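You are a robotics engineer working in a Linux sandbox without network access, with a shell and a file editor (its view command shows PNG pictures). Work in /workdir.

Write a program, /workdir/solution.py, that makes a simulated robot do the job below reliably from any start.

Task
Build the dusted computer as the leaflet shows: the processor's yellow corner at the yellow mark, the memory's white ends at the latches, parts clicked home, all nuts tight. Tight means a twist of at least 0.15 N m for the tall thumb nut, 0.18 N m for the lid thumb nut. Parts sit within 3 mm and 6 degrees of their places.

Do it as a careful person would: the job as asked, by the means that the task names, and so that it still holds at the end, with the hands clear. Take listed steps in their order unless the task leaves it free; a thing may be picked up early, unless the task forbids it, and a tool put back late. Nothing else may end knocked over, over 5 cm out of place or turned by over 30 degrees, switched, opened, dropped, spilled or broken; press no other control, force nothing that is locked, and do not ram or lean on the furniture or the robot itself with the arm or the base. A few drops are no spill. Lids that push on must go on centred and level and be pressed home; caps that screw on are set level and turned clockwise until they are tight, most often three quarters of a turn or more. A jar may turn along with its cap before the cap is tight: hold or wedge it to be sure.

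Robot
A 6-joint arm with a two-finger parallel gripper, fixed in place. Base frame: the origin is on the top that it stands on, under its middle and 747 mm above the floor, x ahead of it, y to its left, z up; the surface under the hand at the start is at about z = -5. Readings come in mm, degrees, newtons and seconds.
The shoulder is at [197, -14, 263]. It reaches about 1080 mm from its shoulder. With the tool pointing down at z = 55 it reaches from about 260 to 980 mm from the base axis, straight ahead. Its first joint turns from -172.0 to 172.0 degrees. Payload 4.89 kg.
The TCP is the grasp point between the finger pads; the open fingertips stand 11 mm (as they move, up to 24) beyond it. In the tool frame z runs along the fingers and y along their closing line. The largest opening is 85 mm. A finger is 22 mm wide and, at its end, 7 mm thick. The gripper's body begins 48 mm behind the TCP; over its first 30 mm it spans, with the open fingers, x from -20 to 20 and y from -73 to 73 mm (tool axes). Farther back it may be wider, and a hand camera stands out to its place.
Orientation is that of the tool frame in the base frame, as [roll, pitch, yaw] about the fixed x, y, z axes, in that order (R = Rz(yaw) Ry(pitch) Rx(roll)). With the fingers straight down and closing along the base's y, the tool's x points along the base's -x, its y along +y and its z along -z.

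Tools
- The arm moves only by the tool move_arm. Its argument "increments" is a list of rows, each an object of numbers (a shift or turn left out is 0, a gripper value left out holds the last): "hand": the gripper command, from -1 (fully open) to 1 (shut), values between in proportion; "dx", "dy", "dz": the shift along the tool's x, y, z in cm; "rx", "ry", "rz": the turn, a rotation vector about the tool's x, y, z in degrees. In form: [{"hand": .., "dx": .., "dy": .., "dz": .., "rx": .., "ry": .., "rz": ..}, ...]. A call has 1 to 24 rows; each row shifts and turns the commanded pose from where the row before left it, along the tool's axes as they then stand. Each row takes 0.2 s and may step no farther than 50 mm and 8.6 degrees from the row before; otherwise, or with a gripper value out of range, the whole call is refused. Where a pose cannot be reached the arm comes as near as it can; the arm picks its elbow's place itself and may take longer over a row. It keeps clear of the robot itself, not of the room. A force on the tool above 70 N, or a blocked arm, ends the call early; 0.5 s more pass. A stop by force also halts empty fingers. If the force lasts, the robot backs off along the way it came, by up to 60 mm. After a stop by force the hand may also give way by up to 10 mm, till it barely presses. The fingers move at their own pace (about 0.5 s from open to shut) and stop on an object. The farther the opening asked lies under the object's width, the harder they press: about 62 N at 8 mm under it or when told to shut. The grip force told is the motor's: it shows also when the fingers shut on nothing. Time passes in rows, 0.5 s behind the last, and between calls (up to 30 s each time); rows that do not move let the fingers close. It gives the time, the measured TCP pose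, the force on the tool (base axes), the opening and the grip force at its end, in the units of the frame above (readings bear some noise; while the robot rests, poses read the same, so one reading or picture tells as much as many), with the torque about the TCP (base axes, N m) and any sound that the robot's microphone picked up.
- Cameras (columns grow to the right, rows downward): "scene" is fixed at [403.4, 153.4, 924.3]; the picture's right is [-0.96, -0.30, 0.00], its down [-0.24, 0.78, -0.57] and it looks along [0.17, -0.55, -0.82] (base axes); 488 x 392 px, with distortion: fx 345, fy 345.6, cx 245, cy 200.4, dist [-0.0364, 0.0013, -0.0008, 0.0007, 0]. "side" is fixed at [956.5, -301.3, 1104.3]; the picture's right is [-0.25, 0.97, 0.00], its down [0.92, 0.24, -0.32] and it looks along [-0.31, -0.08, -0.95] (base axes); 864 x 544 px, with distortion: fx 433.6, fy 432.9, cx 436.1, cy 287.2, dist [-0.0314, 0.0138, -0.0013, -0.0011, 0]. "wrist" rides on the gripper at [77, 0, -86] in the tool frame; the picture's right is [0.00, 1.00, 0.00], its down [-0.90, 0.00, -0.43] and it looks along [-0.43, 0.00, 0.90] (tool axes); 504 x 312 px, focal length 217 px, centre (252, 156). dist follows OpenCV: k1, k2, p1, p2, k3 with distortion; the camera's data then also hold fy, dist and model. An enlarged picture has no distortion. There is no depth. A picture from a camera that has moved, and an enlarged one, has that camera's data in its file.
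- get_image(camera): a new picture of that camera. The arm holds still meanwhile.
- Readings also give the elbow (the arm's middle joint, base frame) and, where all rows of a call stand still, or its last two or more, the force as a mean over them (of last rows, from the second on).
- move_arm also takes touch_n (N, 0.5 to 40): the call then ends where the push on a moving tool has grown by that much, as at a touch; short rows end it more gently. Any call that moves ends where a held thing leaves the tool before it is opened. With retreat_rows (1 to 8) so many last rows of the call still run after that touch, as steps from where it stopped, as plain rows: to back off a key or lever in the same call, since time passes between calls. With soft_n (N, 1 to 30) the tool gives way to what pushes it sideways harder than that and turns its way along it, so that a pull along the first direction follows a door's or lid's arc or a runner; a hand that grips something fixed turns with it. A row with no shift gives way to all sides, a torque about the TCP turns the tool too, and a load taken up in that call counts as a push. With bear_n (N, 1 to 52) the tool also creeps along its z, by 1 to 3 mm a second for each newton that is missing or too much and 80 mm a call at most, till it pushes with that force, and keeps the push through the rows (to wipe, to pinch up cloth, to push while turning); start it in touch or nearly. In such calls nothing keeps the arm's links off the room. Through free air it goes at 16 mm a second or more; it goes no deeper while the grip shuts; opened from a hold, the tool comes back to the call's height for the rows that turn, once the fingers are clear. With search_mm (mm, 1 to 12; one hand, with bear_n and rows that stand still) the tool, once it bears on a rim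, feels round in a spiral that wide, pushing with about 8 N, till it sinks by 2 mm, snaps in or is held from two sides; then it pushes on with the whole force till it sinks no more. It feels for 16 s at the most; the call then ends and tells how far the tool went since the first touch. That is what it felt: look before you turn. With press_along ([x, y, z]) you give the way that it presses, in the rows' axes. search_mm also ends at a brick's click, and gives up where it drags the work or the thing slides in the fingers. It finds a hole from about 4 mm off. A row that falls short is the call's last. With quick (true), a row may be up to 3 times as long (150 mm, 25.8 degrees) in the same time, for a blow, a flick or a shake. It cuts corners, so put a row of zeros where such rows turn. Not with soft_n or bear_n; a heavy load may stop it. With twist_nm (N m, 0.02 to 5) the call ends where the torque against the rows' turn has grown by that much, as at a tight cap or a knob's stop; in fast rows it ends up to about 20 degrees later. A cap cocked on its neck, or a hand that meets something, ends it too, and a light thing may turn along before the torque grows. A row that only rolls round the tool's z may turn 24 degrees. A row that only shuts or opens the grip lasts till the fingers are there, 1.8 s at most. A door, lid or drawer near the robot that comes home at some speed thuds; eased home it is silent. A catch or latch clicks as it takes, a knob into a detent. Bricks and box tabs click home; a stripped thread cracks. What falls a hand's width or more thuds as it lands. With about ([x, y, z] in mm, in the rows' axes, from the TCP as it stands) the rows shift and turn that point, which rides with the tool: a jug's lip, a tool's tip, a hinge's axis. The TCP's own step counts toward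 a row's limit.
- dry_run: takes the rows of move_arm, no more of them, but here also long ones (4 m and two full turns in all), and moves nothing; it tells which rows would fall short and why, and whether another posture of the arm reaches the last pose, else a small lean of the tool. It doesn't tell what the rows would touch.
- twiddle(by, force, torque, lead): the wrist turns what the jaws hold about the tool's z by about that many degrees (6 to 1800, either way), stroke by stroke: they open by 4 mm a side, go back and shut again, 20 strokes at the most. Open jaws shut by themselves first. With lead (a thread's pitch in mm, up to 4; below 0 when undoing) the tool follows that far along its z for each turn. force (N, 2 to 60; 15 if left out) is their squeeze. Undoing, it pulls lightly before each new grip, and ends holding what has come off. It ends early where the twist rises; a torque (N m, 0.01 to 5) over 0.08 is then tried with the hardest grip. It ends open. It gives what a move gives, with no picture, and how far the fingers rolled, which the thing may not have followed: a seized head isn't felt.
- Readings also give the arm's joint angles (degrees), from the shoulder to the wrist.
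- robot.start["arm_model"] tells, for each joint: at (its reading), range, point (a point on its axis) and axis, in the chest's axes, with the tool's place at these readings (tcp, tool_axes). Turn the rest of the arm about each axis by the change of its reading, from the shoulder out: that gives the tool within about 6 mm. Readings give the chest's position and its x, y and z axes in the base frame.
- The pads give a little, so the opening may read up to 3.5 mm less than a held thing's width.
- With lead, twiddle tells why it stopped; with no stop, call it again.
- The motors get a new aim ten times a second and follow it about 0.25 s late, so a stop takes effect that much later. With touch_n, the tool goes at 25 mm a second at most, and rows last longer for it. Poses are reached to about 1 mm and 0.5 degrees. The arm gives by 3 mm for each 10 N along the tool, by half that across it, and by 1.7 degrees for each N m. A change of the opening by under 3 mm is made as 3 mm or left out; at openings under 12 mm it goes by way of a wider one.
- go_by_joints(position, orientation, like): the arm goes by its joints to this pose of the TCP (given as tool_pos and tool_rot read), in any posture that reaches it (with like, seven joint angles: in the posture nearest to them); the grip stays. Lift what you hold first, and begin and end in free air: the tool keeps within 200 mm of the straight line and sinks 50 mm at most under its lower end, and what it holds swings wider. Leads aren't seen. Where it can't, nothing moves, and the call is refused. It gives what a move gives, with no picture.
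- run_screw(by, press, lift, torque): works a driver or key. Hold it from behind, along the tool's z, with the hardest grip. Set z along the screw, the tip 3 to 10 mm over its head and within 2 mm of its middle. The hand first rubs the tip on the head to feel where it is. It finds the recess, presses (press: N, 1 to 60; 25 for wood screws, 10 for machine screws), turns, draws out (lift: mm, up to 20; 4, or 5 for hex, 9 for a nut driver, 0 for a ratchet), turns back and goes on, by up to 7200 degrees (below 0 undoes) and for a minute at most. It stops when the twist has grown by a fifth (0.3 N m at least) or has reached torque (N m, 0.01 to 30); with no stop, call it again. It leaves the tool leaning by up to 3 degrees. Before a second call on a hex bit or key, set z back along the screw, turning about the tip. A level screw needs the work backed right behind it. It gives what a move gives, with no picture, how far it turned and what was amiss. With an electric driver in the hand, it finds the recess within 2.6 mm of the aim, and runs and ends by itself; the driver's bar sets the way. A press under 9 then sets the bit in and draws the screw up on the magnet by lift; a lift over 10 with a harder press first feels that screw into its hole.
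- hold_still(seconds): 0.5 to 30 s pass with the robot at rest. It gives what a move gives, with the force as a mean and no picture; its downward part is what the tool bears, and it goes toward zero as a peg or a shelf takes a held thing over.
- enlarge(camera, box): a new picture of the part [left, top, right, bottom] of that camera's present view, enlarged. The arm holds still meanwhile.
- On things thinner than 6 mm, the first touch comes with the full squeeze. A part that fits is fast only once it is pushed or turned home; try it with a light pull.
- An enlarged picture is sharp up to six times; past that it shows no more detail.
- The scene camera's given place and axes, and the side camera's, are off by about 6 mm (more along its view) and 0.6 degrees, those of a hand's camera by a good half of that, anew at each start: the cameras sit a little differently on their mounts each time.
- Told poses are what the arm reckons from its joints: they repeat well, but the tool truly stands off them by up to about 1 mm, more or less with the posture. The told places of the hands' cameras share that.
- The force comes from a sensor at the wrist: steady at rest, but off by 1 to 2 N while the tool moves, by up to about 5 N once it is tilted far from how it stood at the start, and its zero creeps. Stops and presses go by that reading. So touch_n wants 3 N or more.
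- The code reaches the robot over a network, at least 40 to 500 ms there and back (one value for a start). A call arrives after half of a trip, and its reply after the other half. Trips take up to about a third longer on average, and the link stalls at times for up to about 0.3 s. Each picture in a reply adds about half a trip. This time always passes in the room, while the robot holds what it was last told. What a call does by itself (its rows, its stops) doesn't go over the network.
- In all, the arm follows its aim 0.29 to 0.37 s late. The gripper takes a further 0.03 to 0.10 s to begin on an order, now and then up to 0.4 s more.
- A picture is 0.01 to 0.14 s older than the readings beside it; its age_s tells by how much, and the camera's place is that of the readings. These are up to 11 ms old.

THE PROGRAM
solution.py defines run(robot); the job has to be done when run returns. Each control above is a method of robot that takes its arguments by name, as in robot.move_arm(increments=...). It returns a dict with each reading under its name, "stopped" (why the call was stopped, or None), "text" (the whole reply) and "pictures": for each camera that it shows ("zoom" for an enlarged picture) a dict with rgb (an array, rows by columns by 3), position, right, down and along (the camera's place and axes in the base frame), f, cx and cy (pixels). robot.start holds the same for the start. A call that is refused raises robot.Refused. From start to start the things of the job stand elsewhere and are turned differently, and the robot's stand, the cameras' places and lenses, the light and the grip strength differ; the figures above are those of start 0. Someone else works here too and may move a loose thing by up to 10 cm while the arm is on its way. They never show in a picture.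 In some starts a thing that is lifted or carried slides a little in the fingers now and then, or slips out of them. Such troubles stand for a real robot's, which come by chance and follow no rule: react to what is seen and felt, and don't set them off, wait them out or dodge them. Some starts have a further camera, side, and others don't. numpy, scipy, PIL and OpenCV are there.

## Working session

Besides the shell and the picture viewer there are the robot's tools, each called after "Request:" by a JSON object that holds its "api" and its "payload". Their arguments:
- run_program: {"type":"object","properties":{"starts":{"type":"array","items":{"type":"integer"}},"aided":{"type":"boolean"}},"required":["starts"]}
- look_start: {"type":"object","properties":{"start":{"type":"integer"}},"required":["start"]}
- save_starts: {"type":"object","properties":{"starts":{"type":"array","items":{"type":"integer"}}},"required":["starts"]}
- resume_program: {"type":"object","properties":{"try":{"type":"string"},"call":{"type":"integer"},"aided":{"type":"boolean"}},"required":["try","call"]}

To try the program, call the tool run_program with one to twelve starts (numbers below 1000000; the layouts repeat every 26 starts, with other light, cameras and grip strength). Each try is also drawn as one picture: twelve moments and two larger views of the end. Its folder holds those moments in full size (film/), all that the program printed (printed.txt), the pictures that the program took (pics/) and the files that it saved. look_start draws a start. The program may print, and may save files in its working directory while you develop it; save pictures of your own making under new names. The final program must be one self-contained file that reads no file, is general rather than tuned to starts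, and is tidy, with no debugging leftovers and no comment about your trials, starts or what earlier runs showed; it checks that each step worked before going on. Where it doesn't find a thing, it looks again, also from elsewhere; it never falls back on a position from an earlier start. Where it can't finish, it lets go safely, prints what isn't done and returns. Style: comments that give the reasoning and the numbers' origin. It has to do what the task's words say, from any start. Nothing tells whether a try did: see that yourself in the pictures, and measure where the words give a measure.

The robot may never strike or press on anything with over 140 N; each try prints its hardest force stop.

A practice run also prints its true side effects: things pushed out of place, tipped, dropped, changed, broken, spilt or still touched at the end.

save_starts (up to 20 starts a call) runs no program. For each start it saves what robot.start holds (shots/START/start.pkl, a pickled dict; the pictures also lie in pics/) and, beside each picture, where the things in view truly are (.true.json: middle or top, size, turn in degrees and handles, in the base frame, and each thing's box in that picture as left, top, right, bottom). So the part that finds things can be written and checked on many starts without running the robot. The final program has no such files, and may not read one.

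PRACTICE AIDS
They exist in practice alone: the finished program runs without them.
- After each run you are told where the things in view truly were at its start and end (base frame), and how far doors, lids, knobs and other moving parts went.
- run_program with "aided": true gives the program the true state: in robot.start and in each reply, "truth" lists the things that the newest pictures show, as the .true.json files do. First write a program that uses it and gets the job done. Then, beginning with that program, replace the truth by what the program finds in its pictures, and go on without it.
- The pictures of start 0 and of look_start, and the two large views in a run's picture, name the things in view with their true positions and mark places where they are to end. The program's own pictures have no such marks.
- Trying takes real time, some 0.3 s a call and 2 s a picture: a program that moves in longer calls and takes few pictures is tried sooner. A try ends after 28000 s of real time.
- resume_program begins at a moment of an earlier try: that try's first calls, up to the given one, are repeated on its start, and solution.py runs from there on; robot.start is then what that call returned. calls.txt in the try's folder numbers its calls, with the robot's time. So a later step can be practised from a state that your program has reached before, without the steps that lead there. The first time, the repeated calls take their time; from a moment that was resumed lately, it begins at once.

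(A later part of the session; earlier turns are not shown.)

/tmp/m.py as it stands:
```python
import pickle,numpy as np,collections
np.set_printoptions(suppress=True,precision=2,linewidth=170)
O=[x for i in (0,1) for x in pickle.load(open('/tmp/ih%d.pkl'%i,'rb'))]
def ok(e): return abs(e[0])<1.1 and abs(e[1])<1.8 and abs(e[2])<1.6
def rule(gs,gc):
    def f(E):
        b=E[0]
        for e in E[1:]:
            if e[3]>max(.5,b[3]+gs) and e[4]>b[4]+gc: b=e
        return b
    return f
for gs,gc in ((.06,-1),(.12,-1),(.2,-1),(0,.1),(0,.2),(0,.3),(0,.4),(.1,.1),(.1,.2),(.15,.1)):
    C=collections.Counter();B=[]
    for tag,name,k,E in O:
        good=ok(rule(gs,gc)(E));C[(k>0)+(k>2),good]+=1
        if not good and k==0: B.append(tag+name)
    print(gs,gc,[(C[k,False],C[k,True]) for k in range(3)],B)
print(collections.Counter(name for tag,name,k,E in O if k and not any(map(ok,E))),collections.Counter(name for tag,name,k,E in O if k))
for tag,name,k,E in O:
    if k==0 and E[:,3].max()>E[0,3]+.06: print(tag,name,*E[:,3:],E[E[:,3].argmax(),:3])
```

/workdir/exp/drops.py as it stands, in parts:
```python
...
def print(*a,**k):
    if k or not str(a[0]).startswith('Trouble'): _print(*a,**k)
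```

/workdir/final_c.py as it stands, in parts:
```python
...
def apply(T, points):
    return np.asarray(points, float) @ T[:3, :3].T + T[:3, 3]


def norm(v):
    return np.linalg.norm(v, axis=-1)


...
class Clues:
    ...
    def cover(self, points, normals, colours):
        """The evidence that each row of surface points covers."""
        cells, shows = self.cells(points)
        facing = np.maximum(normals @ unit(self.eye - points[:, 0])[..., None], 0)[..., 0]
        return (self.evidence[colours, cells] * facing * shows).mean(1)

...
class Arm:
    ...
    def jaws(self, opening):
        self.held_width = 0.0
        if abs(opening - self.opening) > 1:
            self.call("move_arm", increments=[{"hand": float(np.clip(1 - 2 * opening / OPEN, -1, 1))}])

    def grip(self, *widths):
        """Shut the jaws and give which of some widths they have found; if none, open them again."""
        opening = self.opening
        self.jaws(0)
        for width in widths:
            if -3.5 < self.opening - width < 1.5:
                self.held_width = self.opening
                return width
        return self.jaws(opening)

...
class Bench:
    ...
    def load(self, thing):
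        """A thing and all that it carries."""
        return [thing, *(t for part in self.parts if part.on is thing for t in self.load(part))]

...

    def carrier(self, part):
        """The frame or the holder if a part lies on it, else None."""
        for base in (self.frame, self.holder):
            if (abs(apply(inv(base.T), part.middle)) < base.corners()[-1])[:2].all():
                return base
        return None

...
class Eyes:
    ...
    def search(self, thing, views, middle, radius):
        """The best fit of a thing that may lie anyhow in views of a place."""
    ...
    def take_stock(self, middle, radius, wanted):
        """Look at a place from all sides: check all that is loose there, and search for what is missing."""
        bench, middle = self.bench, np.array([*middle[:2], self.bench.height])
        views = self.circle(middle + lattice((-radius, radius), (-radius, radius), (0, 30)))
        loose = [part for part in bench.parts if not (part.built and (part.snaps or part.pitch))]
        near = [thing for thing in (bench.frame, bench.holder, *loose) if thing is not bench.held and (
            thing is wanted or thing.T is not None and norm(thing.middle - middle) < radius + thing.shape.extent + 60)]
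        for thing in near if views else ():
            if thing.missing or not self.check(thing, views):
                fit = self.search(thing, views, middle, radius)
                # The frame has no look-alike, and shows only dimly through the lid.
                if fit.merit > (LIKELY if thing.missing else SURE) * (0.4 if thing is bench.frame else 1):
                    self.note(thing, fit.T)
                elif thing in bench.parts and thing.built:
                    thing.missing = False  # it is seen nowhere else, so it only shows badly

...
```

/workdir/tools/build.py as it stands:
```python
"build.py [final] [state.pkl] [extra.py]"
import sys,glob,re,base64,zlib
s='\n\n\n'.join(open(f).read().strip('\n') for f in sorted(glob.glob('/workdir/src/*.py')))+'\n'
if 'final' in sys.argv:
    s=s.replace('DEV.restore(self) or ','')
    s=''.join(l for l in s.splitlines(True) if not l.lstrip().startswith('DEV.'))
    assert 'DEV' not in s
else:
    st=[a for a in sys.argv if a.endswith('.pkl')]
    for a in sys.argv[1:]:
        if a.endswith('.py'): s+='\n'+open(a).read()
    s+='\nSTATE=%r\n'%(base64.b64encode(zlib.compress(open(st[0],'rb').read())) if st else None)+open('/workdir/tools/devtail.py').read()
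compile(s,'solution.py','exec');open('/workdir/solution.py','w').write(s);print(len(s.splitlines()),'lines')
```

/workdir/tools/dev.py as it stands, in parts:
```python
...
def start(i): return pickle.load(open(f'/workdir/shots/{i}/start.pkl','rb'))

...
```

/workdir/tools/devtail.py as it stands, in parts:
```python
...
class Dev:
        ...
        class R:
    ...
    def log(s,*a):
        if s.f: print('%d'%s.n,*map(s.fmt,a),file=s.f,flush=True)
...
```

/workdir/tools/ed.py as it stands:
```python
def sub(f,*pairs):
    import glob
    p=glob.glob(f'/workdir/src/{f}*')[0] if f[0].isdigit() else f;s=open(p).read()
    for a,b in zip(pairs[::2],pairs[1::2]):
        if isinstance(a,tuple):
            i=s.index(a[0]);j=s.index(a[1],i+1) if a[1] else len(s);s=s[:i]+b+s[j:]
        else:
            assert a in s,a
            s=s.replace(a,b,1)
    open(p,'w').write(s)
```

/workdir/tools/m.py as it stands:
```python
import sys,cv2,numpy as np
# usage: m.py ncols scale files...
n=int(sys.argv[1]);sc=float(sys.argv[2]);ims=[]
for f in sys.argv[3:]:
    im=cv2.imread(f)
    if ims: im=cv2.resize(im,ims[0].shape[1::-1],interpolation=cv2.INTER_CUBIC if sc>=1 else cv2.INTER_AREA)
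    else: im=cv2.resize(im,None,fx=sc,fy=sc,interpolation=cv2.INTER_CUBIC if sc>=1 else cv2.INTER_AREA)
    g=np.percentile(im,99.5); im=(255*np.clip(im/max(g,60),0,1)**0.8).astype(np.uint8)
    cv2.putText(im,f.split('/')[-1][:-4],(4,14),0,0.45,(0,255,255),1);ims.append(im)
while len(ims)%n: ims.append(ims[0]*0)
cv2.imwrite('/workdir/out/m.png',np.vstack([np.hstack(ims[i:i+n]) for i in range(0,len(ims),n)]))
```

```bash
cd /workdir && grep -n -B6 -A3 "passed its limit" runs/047_start216/log.txt | cut -c1-230; python3 - <<'E'
import json,glob,numpy as np
for n in (779,784,794,808,813,824,828,834,840,846):
    for f in glob.glob(f'/workdir/runs/046_start216/pics/{n}_*.json'):
        d=json.load(open(f));p=np.array(d['position']);a=np.array(d['along']);print(n,p.round(),a.round(2),(p-a*p[2]/a[2]).round())
E
python3 tools/m.py 3 1 runs/046_start216/pics/{779,794,808,813,824,828}_*.png
```

```text
777-960   . move_ 3 t1496 <135.0 -14.8 65.0|-148.4 0.2 90.2> F [-0.90 -0.00 1.10] w 81.30 0.20
778-961   . move_ 3 t1498 <136.2 -14.4 64.2|-148.4 0.2 90.2> F [-1.50 0.10 1.10] w 81.30 0.10
779-962   . move_ 3 t1500 <135.9 -14.5 64.5|-148.2 -0.5 90.2> F [-0.90 0.70 1.10] w 81.30 0.10
780-963   . move_ 3 t1501 <136.0 -14.4 64.5|-148.4 -0.0 89.7> F [-1.00 -0.10 0.70] w 81.30 0.00
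781-964   . move_ 3 t1503 <135.1 -14.0 65.0|-148.5 -0.1 89.9> F [-1.60 0.20 1.10] w 81.30 0.00
782-965   . move_ 7 touch_n=5 t1505 <135.7 -14.1 37.7|-148.4 -0.1 89.9> F [-0.40 0.10 1.00] w 81.30 0.20
783:967   . move_ 1 t1508 <139.4 -15.3 45.4|-148.0 -0.1 90.0> F [-0.80 0.60 2.10] w 0.00 53.30 stops so far: 1, the hardest at 70 N stopped in row 1: the force on the tool passed its limit at 70 N (the readings are from after the 
784-968   . move_ 1 t1509 <139.2 -15.3 45.3|-148.1 -0.1 90.0> F [-1.40 0.40 0.60] w 81.90 0.00 stops so far: 1, the hardest at 70 N
785-968 TROUBLE drive the drive was not where it should be
786-968 ===== drive real 1373
784 [148. 739. 205.] [ 0.43 -0.04 -0.9 ] [245. 730.   0.]
808 [354. 241. 162.] [-0.07  0.42 -0.9 ] [342. 316.   0.]
834 [ 53. 848. 172.] [ 0.33 -0.28 -0.9 ] [116. 795.   0.]
840 [ 49. 849. 124.] [ 0.33 -0.28 -0.9 ] [ 95. 811.   0.][ WARN:0@0.008] global loadsave.cpp:275 findDecoder imread_('runs/046_start216/pics/779_*.png'): can't open/read file: check file path/integrity
Traceback (most recent call last):
  File "/workdir/tools/m.py", line 7, in <module>
    else: im=cv2.resize(im,None,fx=sc,fy=sc,interpolation=cv2.INTER_CUBIC if sc>=1 else cv2.INTER_AREA)
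             ~~~~~~~~~~^^^^^^^^^^^^^^^^^^^^^^^^^^^^^^^^^^^^^^^^^^^^^^^^^^^^^^^^^^^^^^^^^^^^^^^^^^^^^^^^
cv2.error: OpenCV(4.12.0) /io/opencv/modules/imgproc/src/resize.cpp:4208: error: (-215:Assertion failed) !ssize.empty() in function 'resize'
```

View /workdir/out/m.png

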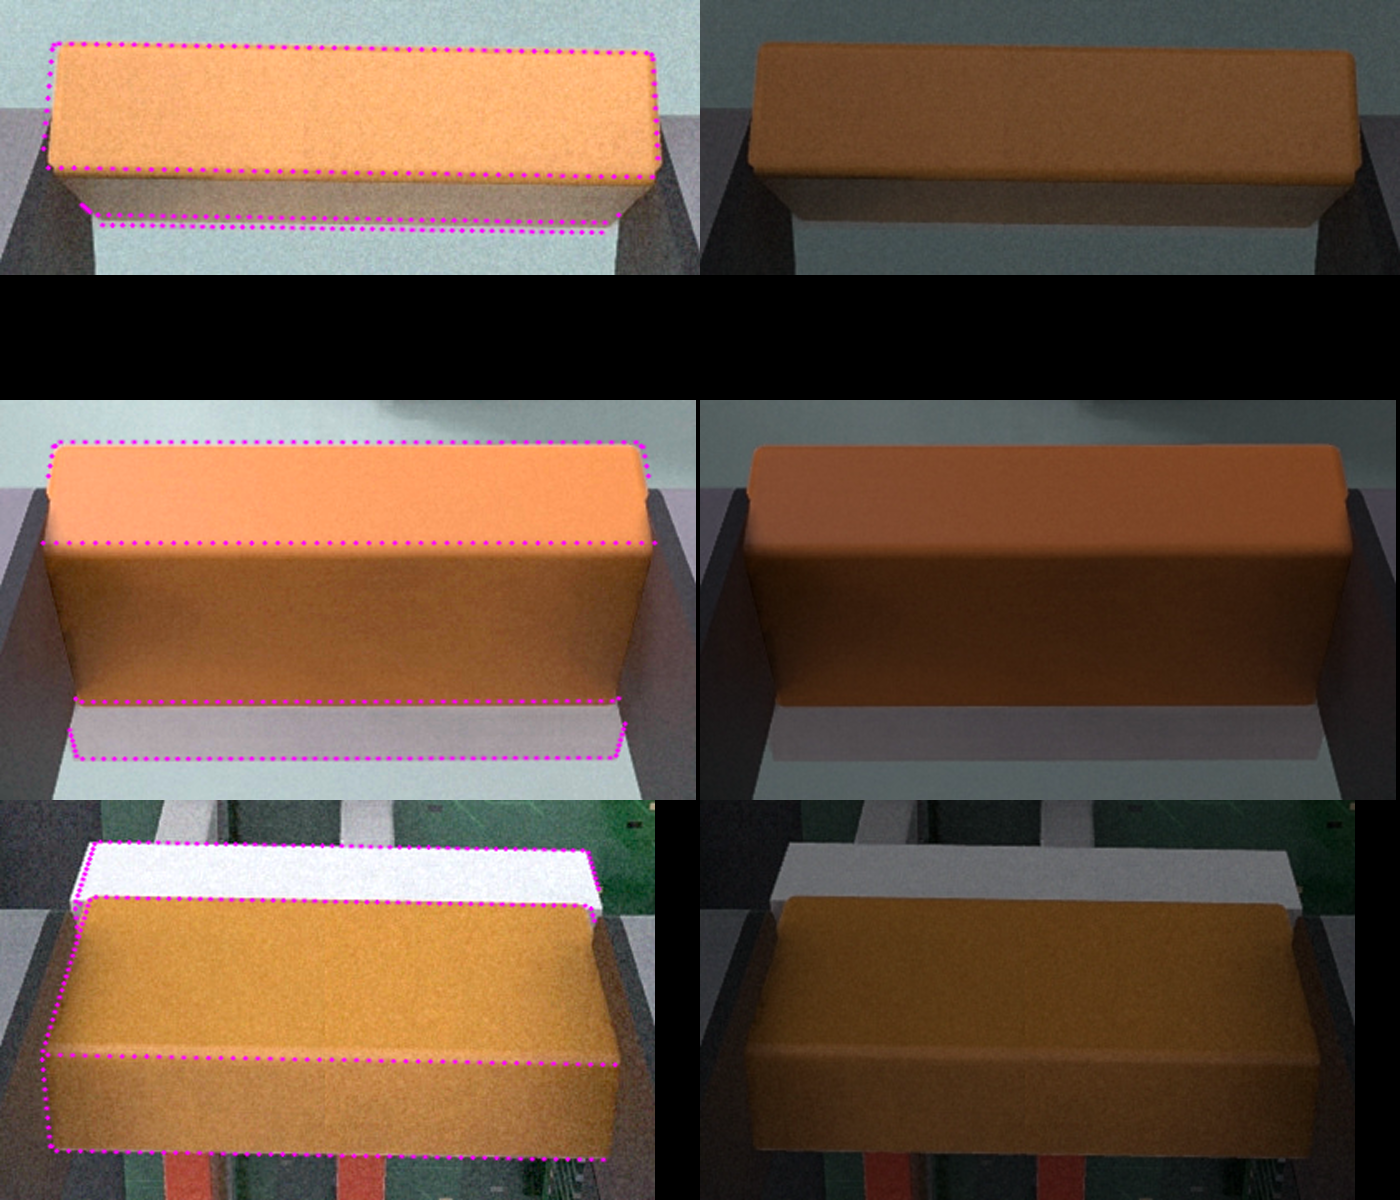

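```bash
cd /workdir && python3 - <<'E'
import json,glob,numpy as np
for n in range(830,905):
    for f in glob.glob(f'/workdir/runs/046_start216/pics/{n}_wrist.json'):
        d=json.load(open(f));p=np.array(d['position']);a=np.array(d['along']);print(n,p.round(),a.round(2),(p-a*p[2]/a[2]).round())
print(d.keys())
E
```

```text
834 [ 53. 848. 172.] [ 0.33 -0.28 -0.9 ] [116. 795.   0.]
839 [ 49. 849. 124.] [ 0.33 -0.28 -0.9 ] [ 95. 811.   0.]
850 [-19. 827. 172.] [ 0.37 -0.21 -0.9 ] [ 52. 787.   0.]
864 [122. 888. 122.] [-0.41 -0.72 -0.57] [ 33. 733.   0.]
869 [122. 888.  73.] [-0.41 -0.72 -0.57] [ 68. 795.   0.]
881 [ 67. 772. 338.] [-0.11 -0.15 -0.98] [ 27. 722.   0.]
885 [162. 776. 256.] [-0.5  -0.09 -0.86] [ 15. 748.   0.]
891 [ 66. 744. 278.] [-0.12  0.14 -0.98] [ 33. 785.   0.]
897 [ 56. 671. 264.] [-0.    0.43 -0.9 ] [ 56. 796.   0.]
903 [154. 775. 259.] [-0.24 -0.05 -0.97] [ 89. 763.   0.]
dict_keys(['position', 'right', 'down', 'along', 'f', 'cx', 'cy', 'age_s'])
```

```bash
cd /workdir && python3 tools/m.py 3 1 runs/046_start216/pics/{839,850,864,869,881,891}_wrist.png
```

```text
(no output)
```

View /workdir/out/m.png

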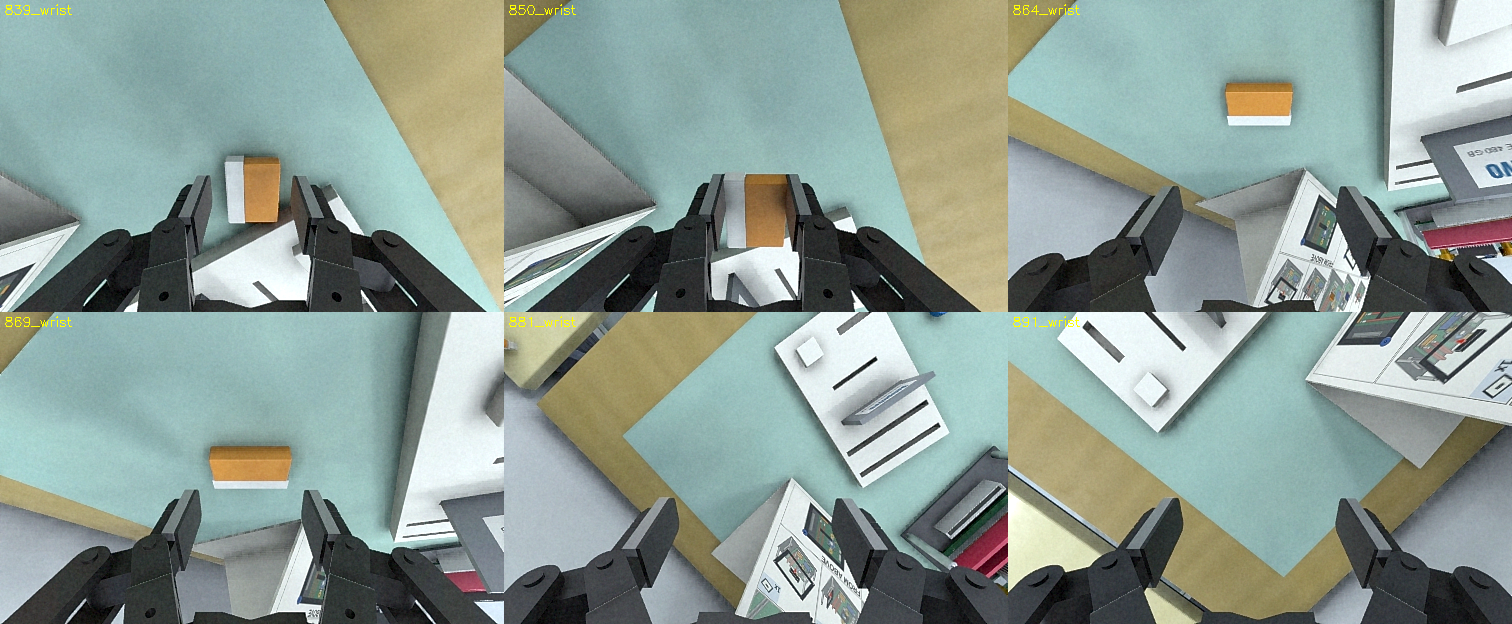

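```bash
cd /workdir && cat > solution.py <<'E'
def run(robot):
    print(robot.start["text"])
    for c in ("wrist","scene"):
        r=robot.get_image(camera=c)
        print([t for t in r.get("truth",[]) if t["name"]=="power module"])
    print(robot.hold_still(seconds=2)["text"][-200:])
E
```

```text
(no output)
```

Request:
{"api": "resume_program", "payload": {"try": "046_start216", "call": 819, "aided": true}}

```text
start 216: the program ran to its end; ended at 1356 s after 3 calls; force stops 0; side effects: oc power is still touched; picture: runs/048_start216/film.png
truly, at the start (base frame, mm): computer frame middle [261.0, 362.0, 42.0], turned 101.0 degrees; processor middle [187.0, 795.0, 18.0], turned 85.0 degrees; heat sink middle [458.0, 277.0, 6.0], turned 95.0 degrees; window lid middle [392.0, 40.0, 4.0], turned -111.0 degrees; tall thumb nut middle [443.0, 477.0, 1.0], turned -10.0 degrees; tall thumb nut middle [408.0, 587.0, 1.0], turned 27.0 degrees; cooling fan middle [474.0, 402.0, -3.0], turned 127.0 degrees; memory stick middle [212.0, 599.0, 10.0], turned 85.0 degrees; memory stick middle [215.0, 639.0, 10.0], turned 85.0 degrees; network card middle [222.0, 734.0, 18.0], turned -5.0 degrees; power module middle [121.0, 790.0, -4.0], turned 140.0 degrees; solid state drive middle [219.0, 683.0, 28.0], turned 85.0 degrees; lid thumb nut middle [370.0, 732.0, -2.0], turned -177.0 degrees; lid thumb nut middle [370.0, 790.0, -2.0], turned -55.0 degrees; leaflet middle [-17.0, 450.0, 123.0], turned 95.0 degrees; parts holder middle [220.0, 703.0, 3.0], turned 85.0 degrees
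truly, at the end (base frame, mm): computer frame middle [260.0, 361.0, 42.0], turned 100.0 degrees; processor middle [250.0, 318.0, 14.0], turned 100.0 degrees; heat sink middle [250.0, 318.0, 31.0], turned 100.0 degrees; window lid middle [392.0, 40.0, 4.0], turned -111.0 degrees; tall thumb nut middle [293.0, 326.0, 38.0], turned 60.0 degrees; tall thumb nut middle [207.0, 310.0, 37.0], turned -20.0 degrees; cooling fan middle [250.0, 318.0, 47.0], turned -170.0 degrees; memory stick middle [245.0, 376.0, 25.0], turned 100.0 degrees; memory stick middle [241.0, 402.0, 25.0], turned 100.0 degrees; network card middle [340.0, 314.0, 33.0], turned 100.0 degrees; power module middle [53.0, 761.0, 145.0], turned -45.0 degrees; solid state drive middle [219.0, 684.0, 28.0], turned 85.0 degrees; lid thumb nut middle [370.0, 732.0, -2.0], turned -177.0 degrees; lid thumb nut middle [370.0, 790.0, -2.0], turned -55.0 degrees; parts holder middle [220.0, 704.0, 3.0], turned 85.0 degrees; leaflet middle [-17.0, 450.0, 123.0], turned 95.0 degrees
time: 1351.4
tool_pos: [71.2, 763.5, 159.8]
tool_rot: [135.9, -32.1, -107.6]
ft_force: [-0.7, -1.9, -1.6]
ft_torque: [0.18, 0.04, -0.2]
grip_width: 48.0
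grasp_force: 66.2
joint angles: [66.7, 58.1, 0.0, 49.9, 71.6, 49.2, -6.4]
elbow: [196.0, 334.0, 488.0]
joints allow a turn about the tool's z of: [180.0, -170.0]
chest position: [0.0, -0.2, 263.0]
chest axes: [[1.0, 0.0, 0.0], [0.0, 1.0, 0.0], [0.0, 0.0, 1.0]]
[{'name': 'power module', 'centre': [54.0, 761.0, 145.0], 'size': [51.0, 11.0, 36.0], 'yaw': -45.0, 'tilt': 41, 'foot_top_z': [115.0, 176.0]}]
[{'name': 'power module', 'centre': [53.0, 761.0, 145.0], 'size': [51.0, 11.0, 36.0], 'yaw': -45.0, 'tilt': 41, 'foot_top_z': [115.0, 176.0]}]
rasp_force: 66.6
joint angles: [66.7, 58.1, 0.0, 49.9, 71.5, 49.2, -6.5]
elbow: [196.0, 334.0, 488.0]
chest position: [0.0, -0.2, 263.0]
chest axes: [[1.0, 0.0, 0.0], [0.0, 1.0, 0.0], [0.0, 0.0, 1.0]]
```

Request:
{"api": "resume_program", "payload": {"try": "046_start216", "call": 820, "aided": true}}

```text
start 216: the program ran to its end; ended at 1359 s after 3 calls; force stops 0; side effects: oc power is still touched; picture: runs/049_start216/film.png
truly, at the start (base frame, mm): computer frame middle [261.0, 362.0, 42.0], turned 101.0 degrees; processor middle [187.0, 795.0, 18.0], turned 85.0 degrees; heat sink middle [458.0, 277.0, 6.0], turned 95.0 degrees; window lid middle [392.0, 40.0, 4.0], turned -111.0 degrees; tall thumb nut middle [443.0, 477.0, 1.0], turned -10.0 degrees; tall thumb nut middle [408.0, 587.0, 1.0], turned 27.0 degrees; cooling fan middle [474.0, 402.0, -3.0], turned 127.0 degrees; memory stick middle [212.0, 599.0, 10.0], turned 85.0 degrees; memory stick middle [215.0, 639.0, 10.0], turned 85.0 degrees; network card middle [222.0, 734.0, 18.0], turned -5.0 degrees; power module middle [121.0, 790.0, -4.0], turned 140.0 degrees; solid state drive middle [219.0, 683.0, 28.0], turned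 85.0 degrees; lid thumb nut middle [370.0, 732.0, -2.0], turned -177.0 degrees; lid thumb nut middle [370.0, 790.0, -2.0], turned -55.0 degrees; leaflet middle [-17.0, 450.0, 123.0], turned 95.0 degrees; parts holder middle [220.0, 703.0, 3.0], turned 85.0 degrees
truly, at the end (base frame, mm): computer frame middle [260.0, 361.0, 42.0], turned 100.0 degrees; heat sink middle [250.0, 318.0, 31.0], turned 100.0 degrees; window lid middle [392.0, 40.0, 4.0], turned -111.0 degrees; tall thumb nut middle [293.0, 326.0, 38.0], turned 60.0 degrees; tall thumb nut middle [207.0, 310.0, 37.0], turned -20.0 degrees; cooling fan middle [250.0, 318.0, 47.0], turned -170.0 degrees; memory stick middle [245.0, 376.0, 25.0], turned 100.0 degrees; memory stick middle [241.0, 402.0, 25.0], turned 100.0 degrees; network card middle [340.0, 314.0, 33.0], turned 100.0 degrees; power module middle [62.0, 762.0, 78.0], turned -90.0 degrees; solid state drive middle [219.0, 684.0, 28.0], turned 85.0 degrees; lid thumb nut middle [370.0, 732.0, -2.0], turned -177.0 degrees; lid thumb nut middle [370.0, 790.0, -2.0], turned -55.0 degrees; parts holder middle [220.0, 704.0, 3.0], turned 85.0 degrees; leaflet middle [-17.0, 450.0, 123.0], turned 95.0 degrees
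time: 1354.5
tool_pos: [81.5, 762.4, 90.7]
tool_rot: [179.5, -60.5, -179.5]
ft_force: [-0.8, -2.7, -1.6]
ft_torque: [0.25, 0.07, -0.33]
grip_width: 48.0
grasp_force: 66.2
joint angles: [63.4, 60.5, 0.0, 60.2, 82.4, 38.9, 44.3]
elbow: [219.0, 334.0, 472.0]
joints allow a turn about the tool's z of: [130.0, -220.0]
chest position: [0.0, -0.2, 263.0]
chest axes: [[1.0, 0.0, 0.0], [0.0, 1.0, 0.0], [0.0, 0.0, 1.0]]
[{'name': 'power module', 'centre': [62.0, 762.0, 78.0], 'size': [51.0, 11.0, 36.0], 'yaw': -90.0, 'tilt': 1, 'foot_top_z': [60.0, 97.0]}]
[{'name': 'power module', 'centre': [62.0, 762.0, 79.0], 'size': [51.0, 11.0, 36.0], 'yaw': -90.0, 'tilt': 1, 'foot_top_z': [60.0, 97.0]}]
rasp_force: 66.6
joint angles: [63.4, 60.5, 0.0, 60.2, 82.4, 38.9, 44.3]
elbow: [219.0, 333.9, 473.0]
chest position: [0.0, -0.2, 263.0]
chest axes: [[1.0, 0.0, 0.0], [0.0, 1.0, 0.0], [0.0, 0.0, 1.0]]
```

```bash
cd /workdir && cp final_c.py solution.py && cat > /tmp/a.py <<'E'
import glob,re,numpy as np
from scipy.spatial.transform import Rotation as R
def P(s): return [float(x) for x in re.findall(r'-?\d+\.?\d*',s[s.index('<'):s.index('>')])]
for f in sorted(glob.glob('/workdir/runs/0[234]*/log.txt')):
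    L=open(f).read().split('\n')
    if any('DROP' in l for l in L): continue
    c=[l for l in L if 'calib frame' in l]
    if not c: continue
    F=P(c[0]);M=R.from_euler('z',F[5],degrees=True)
    for i,l in enumerate(L):
        m=re.match(r'(\d+) TROUBLE (.*) it slipped',l)
        if m:
            p=M.apply(P(L[i-1])[:3])+F[:3]
            q=[x for x in L[i:i+120] if 'locate '+m[2]+' <' in x]
            w=re.search(r' w ([\d.]+)',L[i-1])[1]
            print(f.split('/')[3][:3],f.split('/')[3][9:],m[2],'h %.0f'%(p[2]-F[2]),'w',w,'went %.0f'%np.linalg.norm((np.array(P(q[0])[:3])-p)[:2]) if q else None,end=' | ')
E
python3 /tmp/a.py
```

```text
027 1 tall nut h 26 w 0.00 went 1 | 027 1 tall nut h 75 w 0.00 went 39 | 027 1 power module h 140 w 0.00 went 75 | 028 1 tall nut h 147 w 0.00 went 13 | 028 37 processor h 153 w 19.10 went 6 | 032 114 tall nut h 94 w 0.00 went 89 | 032 114 memory stick h 28 w 0.00 went 2 | 032 116 power module h 89 w 0.00 went 27 | 032 117 memory stick h 69 w 0.00 went 12 | 032 120 tall nut h 70 w 0.00 went 3 | 032 120 tall nut h 72 w 0.00 went 40 | 032 120 tall nut h 82 w 0.00 went 38 | 032 127 tall nut h 76 w 0.00 went 70 | 032 127 fan h 96 w 1.60 went 2 | 036 117 tall nut h 89 w 0.00 went 44 | 036 123 tall nut h 118 w 0.00 went 72 | 036 123 tall nut h 31 w 0.00 went 20 | 036 123 drive h 28 w 0.00 went 1 | 036 123 lid nut h 84 w 0.00 went 43 | 037 130 power module h 150 w 0.00 went 70 | 037 130 lid nut h 94 w 0.00 went 109 | 041 157 heat sink h 81 w 0.00 went 44 | 041 157 power module h 71 w 0.00 went 26 | 041 182 tall nut h 71 w 0.00 went 53 | 047 211 tall nut h 100 w 0.00 went 115 | 047 211 tall nut h 25 w 0.00 went 1 | 047 211 lid nut h 106 w 0.00 went 80 | 047 216 drive h 72 w 0.00 went 63 | 047 216 lid h 24 w 0.00 went 2 | 047 216 lid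 nut h 105 w 0.00 went 59 | 
```

```bash
cd /workdir && python3 - <<'E'
import re
L=[re.sub(r'stops so far.*? N','',l) for l in open('/workdir/runs/047_start216/log.txt').read().split('\n')]
I=[i for i,l in enumerate(L) if 'TROUBLE' in l]
for l in L[I[0]-11:I[0]+1]: print(l[:200])
print()
for l in L[I[1]-1:I[5]]:
    if ('TROUBLE' in l or 'locate' in l or ' way' in l or 'check drive' in l or 'height' in l or 'stopped' in l or re.search(r'move_ 1 .* w [\d.]+ [4-7]\d',l)): print(l[:170])
E
```

```text
427 refit tall nut <209.0 312.3 37.8|0.1 0.0 -109.1> sup 0.99 137 merit 0.70 err [-0.03 0.29 0.29] by [-0.30 -0.04 0.48 0.00 -0.12 -0.00]
427 refit tall nut <209.0 312.3 37.8|0.1 0.1 -109.1> sup 0.99 137 merit 0.70 err [-0.03 0.30 0.29] by [-0.30 -0.04 0.48 0.00 -0.13 -0.00]
427 in hand 0
427 refit frame <262.0 363.1 -9.8|-0.1 0.1 100.7> sup 0.98 609 merit 0.88 err [0.95 1.14 0.16] by [0.18 0.01 -0.16 -0.01 0.00 0.00]
428   . move_ 3 t630 <-40.3 61.7 45.5|-0.1 0.0 150.2> F [-0.60 -0.30 -0.10] w 23.00 67.10
429   . move_ 3 t632 <-40.3 61.7 45.1|-0.1 0.0 150.2> F [-0.70 0.20 -0.50] w 23.00 66.40
430   . move_ 3 t634 <-40.3 61.8 45.5|0.3 0.1 149.7> F [-0.20 0.00 -0.30] w 23.00 66.80
431   . move_ 3 t635 <-40.2 62.2 45.9|-0.1 0.0 149.8> F [-0.40 0.40 -0.40] w 23.00 66.50
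432   . move_ 22 touch_n=3.50 t639 <-40.0 62.4 34.9|-0.1 0.0 149.8> F [-1.40 1.60 -0.60] w 23.00 66.00 stopped in row 12: the force on the tool changed by as much as was asked; the commanded pose now 
432 height 0 6.40
433   . move_ 3 touch_n=8 t640 <-39.8 62.2 35.1|-0.1 0.1 149.8> F [-0.60 0.60 2.90] w 23.00 66.50 stopped in row 2: the force on the tool changed by as much as was asked; the commanded pose now lies o
433 TROUBLE tall nut it met something above its place

908   . move_ 8 t1409 <94.0 0.3 72.1|-0.3 -0.1 -0.2> F [-0.50 0.20 0.70] w 0.00 49.70 stopped in row 8: the held thing left the tool; the commanded pose is now the measur
908 TROUBLE drive it slipped out of the fingers
947 locate drive <247.6 518.4 -7.5|0.8 58.0 -78.8> sup 0.84 1708 merit 0.84 err [0.93 0.25 0.09]
947 way 47.40 <-18.8 0.1 35.0|-90.0 -0.0 -90.0> <361.5 618.1 -6.4|90.0 90.0 0.0>
967   . move_ 1 t1508 <139.4 -15.3 45.4|-148.0 -0.1 90.0> F [-0.80 0.60 2.10] w 0.00 53.30  stopped in row 1: the force on the tool passed its limit at 70 N (the readings
968 TROUBLE drive the drive was not where it should be
1009 locate drive <249.9 519.2 -7.8|0.3 58.3 -79.2> sup 0.87 1661 merit 0.87 err [0.31 -0.10 -0.36]
1009 way 47.08 <-19.0 0.0 35.0|-90.0 -0.0 -90.0> <361.5 618.1 -6.4|90.0 90.0 0.0>
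1022   . move_ 1 t1587 <134.9 -17.3 38.1|-148.6 0.3 90.0> F [-0.50 0.70 4.70] w 0.00 48.00  stopped in row 1: the held thing left the tool; the commanded pose is now the 
1023 TROUBLE drive the drive was not where it should be
1064 locate drive <241.6 565.8 -6.9|-0.1 -89.3 100.2> sup 0.81 1575 merit 0.80 err [0.75 0.38 -0.50]
1064 way 168.92 <16.9 40.1 35.0|-90.0 -0.0 115.0> <411.8 660.6 40.0|90.0 0.0 -60.0>
1074   . move_ 6 touch_n=5 t1679 <168.6 23.4 24.7|179.9 24.7 89.8> F [0.30 -0.10 2.80] w 80.60 0.30  stopped in row 6: the force on the tool changed by as much as was ask
1074 TROUBLE drive the fingers met something beside it
1117 check drive <241.4 566.0 -5.9|-139.6 -89.5 -120.3> sup 0.79 1598 merit 0.00 err [0.60 0.54 -0.08]
1117 way out <282.4 535.7 21.2|180.0 0.0 100.5> [59.00 10.93 0.14]
1122   . move_ 1 t1746 <165.5 -52.1 101.8|-180.0 -0.1 -0.1> F [-0.30 0.50 1.10] w 0.00 53.70 
1124   . move_ 11 touch_n=4 t1752 <165.1 -51.8 31.6|-179.5 -0.3 -0.1> F [-1.20 0.60 1.60] w 0.00 54.30  stopped in row 9: the force on the tool changed by as much as was 
1130   . move_ 1 t1762 <166.0 -112.0 31.5|-179.6 -0.3 0.0> F [-0.30 -1.40 3.10] w 0.00 53.40 
1171 locate drive <298.0 576.7 -6.3|-24.3 -90.0 124.9> sup 0.87 1573 merit 0.87 err [0.39 0.31 -0.25]
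1171 way 104.88 <16.4 -45.7 35.0|-90.0 -0.0 40.0> <379.0 613.4 40.0|-90.0 0.0 150.0>
1185   . move_ 1 t1843 <168.1 -120.2 20.0|179.7 -50.0 90.4> F [-0.90 1.80 0.20] w 70.10 66.60 
1194   . move_ 9 touch_n=3.50 t1861 <223.6 -161.2 50.4|-89.9 0.1 49.2> F [-0.90 -0.00 3.50] w 70.10 66.10  stopped in row 8: the force on the tool changed by as much as w
1194 height 0 0.11
1197 way 73.78 <0.0 -15.9 53.9|180.0 -40.0 90.0> <-20.0 0.0 3.0|0.0 0.0 180.0>
1213   . move_ 1 t1892 <185.0 -127.8 66.0|179.8 50.2 139.0> F [-0.30 -0.80 1.30] w 6.70 66.60 
1216   . move_ 1 t1902 <324.2 -16.7 66.4|-0.1 -0.1 165.2> F [-0.40 -0.40 1.80] w 6.70 66.40 
1235   . move_ 21 touch_n=3.50 t1927 <325.3 -17.6 3.2|-0.0 0.2 165.2> F [-0.20 -0.70 3.10] w 6.70 66.10  stopped in row 21: the force on the tool changed by as much as wa
1235 height 0 -0.13
1238 way 1.92 <-0.0 0.0 74.7|180.0 0.0 90.0> <94.0 0.0 12.0|0.0 0.0 180.0>
1258   . move_ 1 t1961 <326.3 -18.1 78.1|-179.8 0.1 -104.8> F [-2.40 0.90 1.20] w 6.70 66.40 
1275   . move_ 24 touch_n=3.50 t1984 <94.0 0.1 28.8|-0.0 -0.1 -180.0> F [-0.70 1.20 0.30] w 6.70 66.20  stopped in row 9: the force on the tool changed by as much as was 
1275 height 0 16.76
1282   . move_ 24 touch_n=3.50 t1996 <94.1 -0.3 14.0|0.2 0.1 179.9> F [-0.70 0.30 1.70] w 6.70 66.00  stopped in row 23: the force on the tool changed by as much as was a
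1282 height 1 1.96
1288 way 5.51 <-0.0 -0.0 34.7|180.0 0.0 180.0> <0.0 0.0 90.0|0.0 0.0 0.0>
1296   . move_ 1 t2025 <-341.1 -70.7 34.5|179.9 0.1 148.9> F [-0.30 -0.00 -0.20] w 16.00 67.00 
1297   . move_ 5 touch_n=8 t2027 <-341.3 -70.7 23.9|0.0 0.0 -31.0> F [-0.30 0.10 0.80] w 0.00 51.50  stopped in row 5: the held thing left the tool; the commanded pose is
```

```bash
cd /workdir && cat src/55_kit.py
```

```text
# ------------------------------------------------------------------- grips

OPEN = 85  # the jaws' widest opening
HALF_PAD = 11  # half the width of a finger
MOST_LEAN = 72  # of the tool; beyond it the wrist comes too near the table


class Grip:
    """A way to hold a part. T is the tool's pose in the part's frame.

    The jaws come with spare mm of room. If they come askew, they turn the part straight as they shut.
    """

    def __init__(self, fingertips, width, spare=12, cost=0, askew=0):
        self.T = fingertips @ shift(z=-fingertip(width))
        self.coming = turn(Z, askew) @ self.T
        self.width, self.opening, self.cost = width, min(width + spare + abs(askew), OPEN), cost + 5 * abs(askew)


def top_grips(width, point, headings, leans=(0,), depth=0, floor=1.8, **more):
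    """Grips on an upright part: the fingertips reach depth beyond a point, but stay above floor.

    A heading is the camera's side, and a lean tips the fingers that way.
    """
    grips = []
    for heading, lean in itertools.product(headings, leans):
        tips = turn(Z, heading) @ shift(*point) @ turn(X, 180) @ turn(Y, lean) @ shift(z=depth)
        tips[2, 3] = max(tips[2, 3], floor + HALF_PAD * abs(tips[2, 0]))
        grips.append(Grip(tips, width, **more))
    return grips


def slot_grips(width, height, headings, **more):
    """Grips for pressing a part into a slot: straight from above, unless the arm cannot get there so."""
    return [grip for lean in (0, -12, 12, -24, 24)
            for grip in top_grips(width, (0, 0, height), headings, (lean,), cost=4 * abs(lean), **more)]


ACROSS_X, ACROSS_Y, ALL_ROUND = (90, 270), (0, 180), range(0, 360, 20)
# Beyond 926 mm from its first joint, and close to it, the arm only gets there with the tool leaning.
FORWARD = (0, *range(10, 71, 5))
LEANS = (*FORWARD, *range(-10, -51, -5))


class Pinch:
    """Two opposite faces of a part. They are those across the y of a box with a pose T and a size.

    Faces that are rounded about z have to be covered all along x, or the jaws would squeeze the part out.
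    """

    def __init__(self, T, size, rounded=False):
        self.T, self.size, self.rounded = T, np.array(size, float), rounded

    def grips(self, shape, grounds, askews, cramped):
        """Grips that keep the fingers above some grounds.

        A ground is a row that, times a point of the part, gives the point's height above that ground.
        For a cramped place there are many more grips, and the jaws come less wide open.
        """
        grounds, width = np.array(grounds) @ self.T, self.size[1]
        face = self.size * lattice(np.arange(-0.475, 0.5, 0.05), (0,), np.arange(-0.475, 0.5, 0.05))
        whole = self.size[0] * self.size[2]
        spare, spacing, steps = (6.5, 1.5, 11) if cramped else (11, max(8, self.size[::2].max() / 4), 7)
        steps = np.linspace(-0.5, 0.5, steps)
        for tool in (turn(Y, angle) for angle in range(0, 360, 15 if cramped else 5)):
            side, way = tool[:3, 0], tool[:3, 2]
            if max(angle_between(way, -ground[:3]) for ground in grounds) > MOST_LEAN:
                continue
            tips = self.size * lattice(steps, (0,), steps)
            for *up, offset in grounds:
                lowest = tips @ up + offset - HALF_PAD * abs(side @ up) - (width / 2 + 7) * abs(up[1])
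                tips += np.outer(np.maximum(-lowest, 0), (up[0], 0, up[2])) / (1 - up[1] ** 2)
            offsets = face - tips[:, None]
            covered = ((abs(offsets @ side) < HALF_PAD) & (abs(offsets @ way + 15) < 15)).reshape(-1, 20, 20)
            area = whole * covered.mean((1, 2)) * (covered.all(1).any(1) if self.rounded else 1)
            # A grip is the better the more the pads cover, up to 150 square mm, and the nearer it is to the middle.
            costs = 30 * np.maximum(1 - area / min(150, 0.7 * whole), 0) + norm(tips - 4 * way) / 4
            costs[area < 6] = np.inf
            while costs.min() < 42 and (cramped or (costs < np.inf).mean() > 1 / 8):
                tip, cost = tips[costs.argmin()], costs.min()
                costs[norm(tips - tip) < spacing] = np.inf
                for flip in (0, 180):
                    grips = [Grip(self.T @ shift(*tip) @ tool @ turn(Z, flip), width, spare, cost, askew)
                             for askew in askews]
                    balls = hand_balls(width)
                    if (shape.distance(apply(grips[0].T, balls[:, :3])) > balls[:, 3] - 0.6).all():
                        yield from grips


def box_pinches(middle, size, axes):
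    orders = [np.roll([0, 1, 2], 1 - "xyz".index(axis)) for axis in axes]
    return [Pinch(pose(np.eye(3)[:, order], middle), np.array(size)[order]) for order in orders]


def round_pinches(width, foot, top):
    return [Pinch(flat(0, 0, (foot + top) / 2, heading), (0.4 * width, width, top - foot), True)
            for heading in range(0, 180, 30)]


# --------------------------------------------------------------------- kit

# How far a thing may be from where it is thought to be: along and about its x, y and z.
ON_THE_MAT = (4, 4, 1.5, 0.03, 0.03, 5)  # or beside it, 2 mm lower
AS_FOUND = (2.5, 2.5, 0.1, 0.3, 0.3, 1.5)
ON_THE_PEDESTAL = (3, 3, 0.3, 0.03, 0.03, 4)
LEANING_IN_X, LEANING_IN_Y = (0.5, 1.5, 0.1, 0.02, 4, 0.5), (1.5, 0.5, 0.1, 4, 0.02, 0.5)  # in the holder's slots
ANY_TURN = 1  # the period of a round thing
UPRIGHT = np.eye(4)
TIPPING = 0.36  # the slant at which the processor, set on its edge, tips face up by itself


def tips_over(rest):
    return np.isclose(rest[2, 2], TIPPING / np.hypot(1, TIPPING))


class Thing:
    """Something on the table; T is the pose in which it was last seen.

    period is the turn about its z after which it is the same. It can rest upright or with one of its
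    own directions ups upward; rests are the poses that it then has on a level plane.
    """

    def __init__(self, name, shape, period=360, ups=(), usual=0, bulk=None):
        self.name, self.shape, self.period, self.bulk = name, shape, period, bulk or shape
        self.rests = [UPRIGHT]
        for up in ups:
            tipped = turn(X, 180) if up[2] == -1 else turn(unit(np.cross(up, Z)), angle_between(up, Z))
            middle = apply(tipped, self.corners().mean(0))
            self.rests.append(shift(*-middle[:2], -apply(tipped, shape.points)[:, 2].min()) @ tipped)
        self.usual = self.rests[usual]
        self.T, self.missing, self.doubt = None, True, ON_THE_MAT
        self.on = None  # the thing that carries it

    def corners(self, margin=0.0):
        """The corners of a box round it, in its own frame."""
        return lattice(*zip(self.shape.points.min(0) - margin, self.shape.points.max(0) + margin))

    def flips(self):
        """The turns after which its biggest solid, or else its outline, is the same, so that it is easily mistaken."""
        middle, half, _ = max(self.shape.solids, key=lambda solid: np.prod(solid[1]))
        return [shift(*centre) @ turn(X, over) @ turn(Z, angle) @ shift(*-centre)
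                for centre in (middle, self.corners().mean(0)) for over in (0, 180)
                for angle in range(0, self.period, 90 if abs(half[0] - half[1]) < 1 else 180)]

    def rank(self, T):
        """The number of the rest that is nearest to a pose."""
        return int(np.argmax([rest[2, :3] @ T[2, :3] for rest in self.rests]))

    @property
    def rest(self):
        return self.rests[self.rank(self.T)]

    @property
    def pivot(self):
        """The point about which it leans if it stands in a slot, with the axes of its rest."""
        return inv(self.rest) @ shift(z=10)

    @property
    def lie(self):
        """Its pose without the tilt that a fit, or the play in a slot, gives it."""
        if self.doubt is AS_FOUND and angle_between(self.rest[2, :3], self.T[2, :3]) > 2.5:
            return self.T
        return level(self.T @ self.pivot) @ inv(self.pivot)

    @property
    def middle(self):
        return apply(self.T, self.corners().mean(0))


class Seat:
    """Where a part goes: T is its pose in a base. It begins to go in at depth above that, and meets
    resistance at catch above it at the most. slack is the span of the places from which it finds its way in."""

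    def __init__(self, base, T, depth, catch=0.0, slack=0.8):
        self.base, self.T, self.depth, self.catch, self.slack = base, T, depth, catch, slack

    def turned(self, angle):
        return Seat(self.base, self.T @ turn(Z, angle), self.depth, self.catch, self.slack)

    @property
    def pose(self):
        return self.T if self.base is None else self.base.T @ self.T


class Part(Thing):
    """A thing to build in, which it is by one of its grips.

    If it lies so that none of these can be had, it is taken by one of its pinches and put down in a better
    place or rest. berth is its seat in the holder, and play how exactly it sits there. pitch is a nut's, and
    contacts is the height of a board's thin lower rim.
    """

    def __init__(self, name, shape, seat, grips, pinches, berth=None, play=None, snaps=False, pitch=0, contacts=0,
                 **more):
        super().__init__(name, shape, **more)
        self.seat, self.grips, self.pinches = seat, grips, pinches
        self.berth, self.play, self.snaps, self.pitch, self.contacts = berth, play, snaps, pitch, contacts
        self.built = False

    @property
    def seats(self):
        """Its seat in each turn in which it fits."""
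        return [self.seat.turned(angle) for angle in range(0, 360, max(self.period, 30))]

    def seat_reached(self):
        """The seat that it is in, or only has to be pressed or turned into; else None."""
        for seat in self.seats:
            miss = to_twist(inv(seat.pose) @ self.T)
            if (norm(miss[:2]) < 2 and miss[2] < seat.catch + 2 and norm(miss[3:5]) < 6
                    and abs(miss[5]) < (16 if self.period == ANY_TURN else 5)):
                return seat
        return None

    def is_berthed(self):
        """Whether it is in its place in the holder, if perhaps leaning."""
        if self.berth is None:
            return False
        distance, angle = apart(self.berth.pose @ self.pivot, self.T @ self.pivot)
        return distance < 4 and angle < 4 + 1.5 * self.berth.depth

    def fetching_grips(self, T, rest, depth, cramped):
        """Grips for taking it from a pose and putting it down in a rest, depth deep in a slot."""
        heights = apply(T, self.shape.points)[:, 2]
        floor = min(1.8, 0.15 * np.ptp(heights))
        grounds = [T[2] - (0, 0, 0, heights.min() + floor), rest[2] - (0, 0, 0, depth + floor)]
        askews = (0, -7, 7, -14, 14, -21, 21) if T[2, 2] > 0.99 and self.period != ANY_TURN and not cramped else (0,)
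        return [grip for pinch in self.pinches for grip in pinch.grips(self.shape, grounds, askews, cramped)]


def kit(frame, holder):
    """The parts in the order of the leaflet. Their rests are listed from the handiest to the least handy."""
    def in_frame(x, y, z, *depths, **more):
        return Seat(frame, shift(x, y, z), *depths, **more)

    def in_holder(x, heading=0):
        return Seat(holder, flat(x, 0, 3, heading), 13, 4.5)

    sides = (X, -X, Y, -Y, -Z)
    # The gaps between the socket's guides are no wider than a finger, but a leaning finger's corner fits in.
    processor = Part("processor", processor_shape(), in_frame(-40, 18, 21, 3),
                     top_grips(37.5, (5.3, 0, 0), ACROSS_X + ACROSS_Y, (13, 25), floor=-0.8, spare=10),
                     box_pinches((0, 0, 0.9), (37.5, 37.5, 1.8), "xy"),
                     Seat(holder, shift(90, 40, 25), 0), ON_THE_PEDESTAL,
                     ups=[*(unit(side + TIPPING * Z) for side in sides[:4]), -Z])
    sink = Part("heat sink", sink_shape(), in_frame(-40, 18, 25.6, 17),
                top_grips(51.8, (0, 0, 17), ACROSS_X, FORWARD, depth=6),
                box_pinches((0, 0, 14), (51.8, 52, 20), "xy"), period=180, ups=(X, -X, -Z))
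    tall_nuts = [Part("tall nut", tall_nut_shape(), in_frame(-40, y, 28.5, 14.1, 4.5),
                      top_grips(24.9, (0, 0, 27.5), ALL_ROUND), round_pinches(24.9, 26, 37) + round_pinches(14, 0, 14),
                      pitch=0.7, period=ANY_TURN, ups=((0.978, 0, 0.208), -Z), usual=1)  # on the rims of head and foot
                 for y in (-26, 62)]
    fan = Part("fan", fan_shape(), Seat(sink, shift(z=24.1), 5, 5),
               top_grips(49.9, (0, 0, 7), ACROSS_X + ACROSS_Y, FORWARD, depth=4),
               box_pinches((0, 0, 7), (49.9, 49.9, 13.8), "xy"), snaps=True, period=90, ups=sides)
    # In the holder the hand's knuckle only just clears the drive, so there is a higher grip in reserve.
    sticks = [Part("memory stick", memory_shape(), in_frame(x, 12, 18, 11, 7.5),
                   slot_grips(7.1, 20, ACROSS_X, spare=7) + top_grips(7.1, (0, 0, 25), ACROSS_X, spare=7, cost=90),
                   box_pinches((0, 0, 22), (7.1, 133, 24), "x") + box_pinches((0, 0, 17), (4, 120, 34), "z"),
                   in_holder(berth), LEANING_IN_X, snaps=True, contacts=7.5, ups=(Y, -Y, X, -X, -Z))
              for x, berth in ((18, -104), (44, -64))]
    card = Part("network card", card_shape(), in_frame(-60, -70, 18, 6.5, 7.5), slot_grips(4.9, 32, ACROSS_Y),
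                box_pinches((0, 0, 29), (69.5, 4.9, 42), "xy") + box_pinches((0, 0, 25), (25, 3, 49.7), "z"),
                in_holder(30, -90), LEANING_IN_Y, snaps=True, contacts=8, ups=sides)
    power = Part("power module", power_shape(), in_frame(22, -75, 18, 9, 9.5),
                 top_grips(48, (0, 0, 21), ACROSS_X, spare=8),
                 box_pinches((0, 0, 24), (48, 10, 24), "xy") + box_pinches((0, 0, 18), (48, 8.4, 35.9), "z"),
                 snaps=True, period=180, ups=(Y, -Y, X, -X, -Z), usual=1)
    drive = Part("drive", drive_shape(), in_frame(94, 0, 12, 20, 2), slot_grips(7, 50, ACROSS_X),
                 box_pinches((0, 0, 35), (7, 99.8, 69.9), "xz"),
                 in_holder(-20), LEANING_IN_X, snaps=True, period=180, ups=(Y, -Y, X, -X, -Z))
    by_handle = [grip for askew in (0, -6, 6) for grip in top_grips(
        16, (0, 0, 18), ACROSS_Y, LEANS, depth=8, floor=6.5, spare=16, cost=15 * abs(askew), askew=askew)]
    lid = Part("lid", lid_shape(), in_frame(0, 0, 90, 14, slack=1.5),
               by_handle + top_grips(79, (0, 0, 18), ACROSS_X, LEANS, floor=6.5, cost=60),
               box_pinches((0, 0, 17), (79, 16, 21), "xy"), period=180, bulk=lid_bulk())
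    lid_nuts = [Part("lid nut", lid_nut_shape(), in_frame(120 * side, 90 * side, 94, 10, 3.3),
                     top_grips(28, (0, 0, 4.5), ALL_ROUND), round_pinches(28, 4.2, 15),
                     pitch=1.0, period=ANY_TURN, ups=(X, -Z)) for side in (1, -1)]
    return [processor, sink, *tall_nuts, fan, *sticks, card, power, drive, lid, *lid_nuts]
```

```bash
cd /workdir && python3 - <<'E'
exec(open('/workdir/tools/ed.py').read())
sub('60','''        opening = self.opening
        self.jaws(0)
        for width''','''        opening = self.opening
        # They press fully from 8 mm under a width on. Told to shut all the way, they would chase a part
        # that gets away, and their tips would swing forward into what it lay on.
        self.jaws(min(widths) - 12)
        for width''')
sub('70','''    def carrier(self, part):''','''    def is_fast(self, part):
        """Whether a part cannot move any more: it has snapped in, or is held down by a nut or the lid."""
        later = self.parts[self.parts.index(part):]
        return part.built and (part.snaps or any(p.built and (p.pitch or p is self.lid is not part) for p in later))

    def carrier(self, part):''')
sub('70','''        later = self.parts[self.parts.index(part):]
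        return part.built and (part.snaps or any(p.built and (p.pitch or p is self.lid is not part) for p in later))
''','''        covers = [later for later in self.parts[self.parts.index(part) + 1:] if later.pitch or later is self.lid]
        return part.built and (part.snaps or part.pitch or any(cover.built for cover in covers))
''','it has snapped in, or is held down by a nut or the lid','it is snapped in or screwed on, or is under a nut or the lid')
sub('75','if not (part.built and (part.snaps or part.pitch))]','if not bench.is_fast(part)]')
E
python3 tools/build.py
```

```text
2581 lines
```

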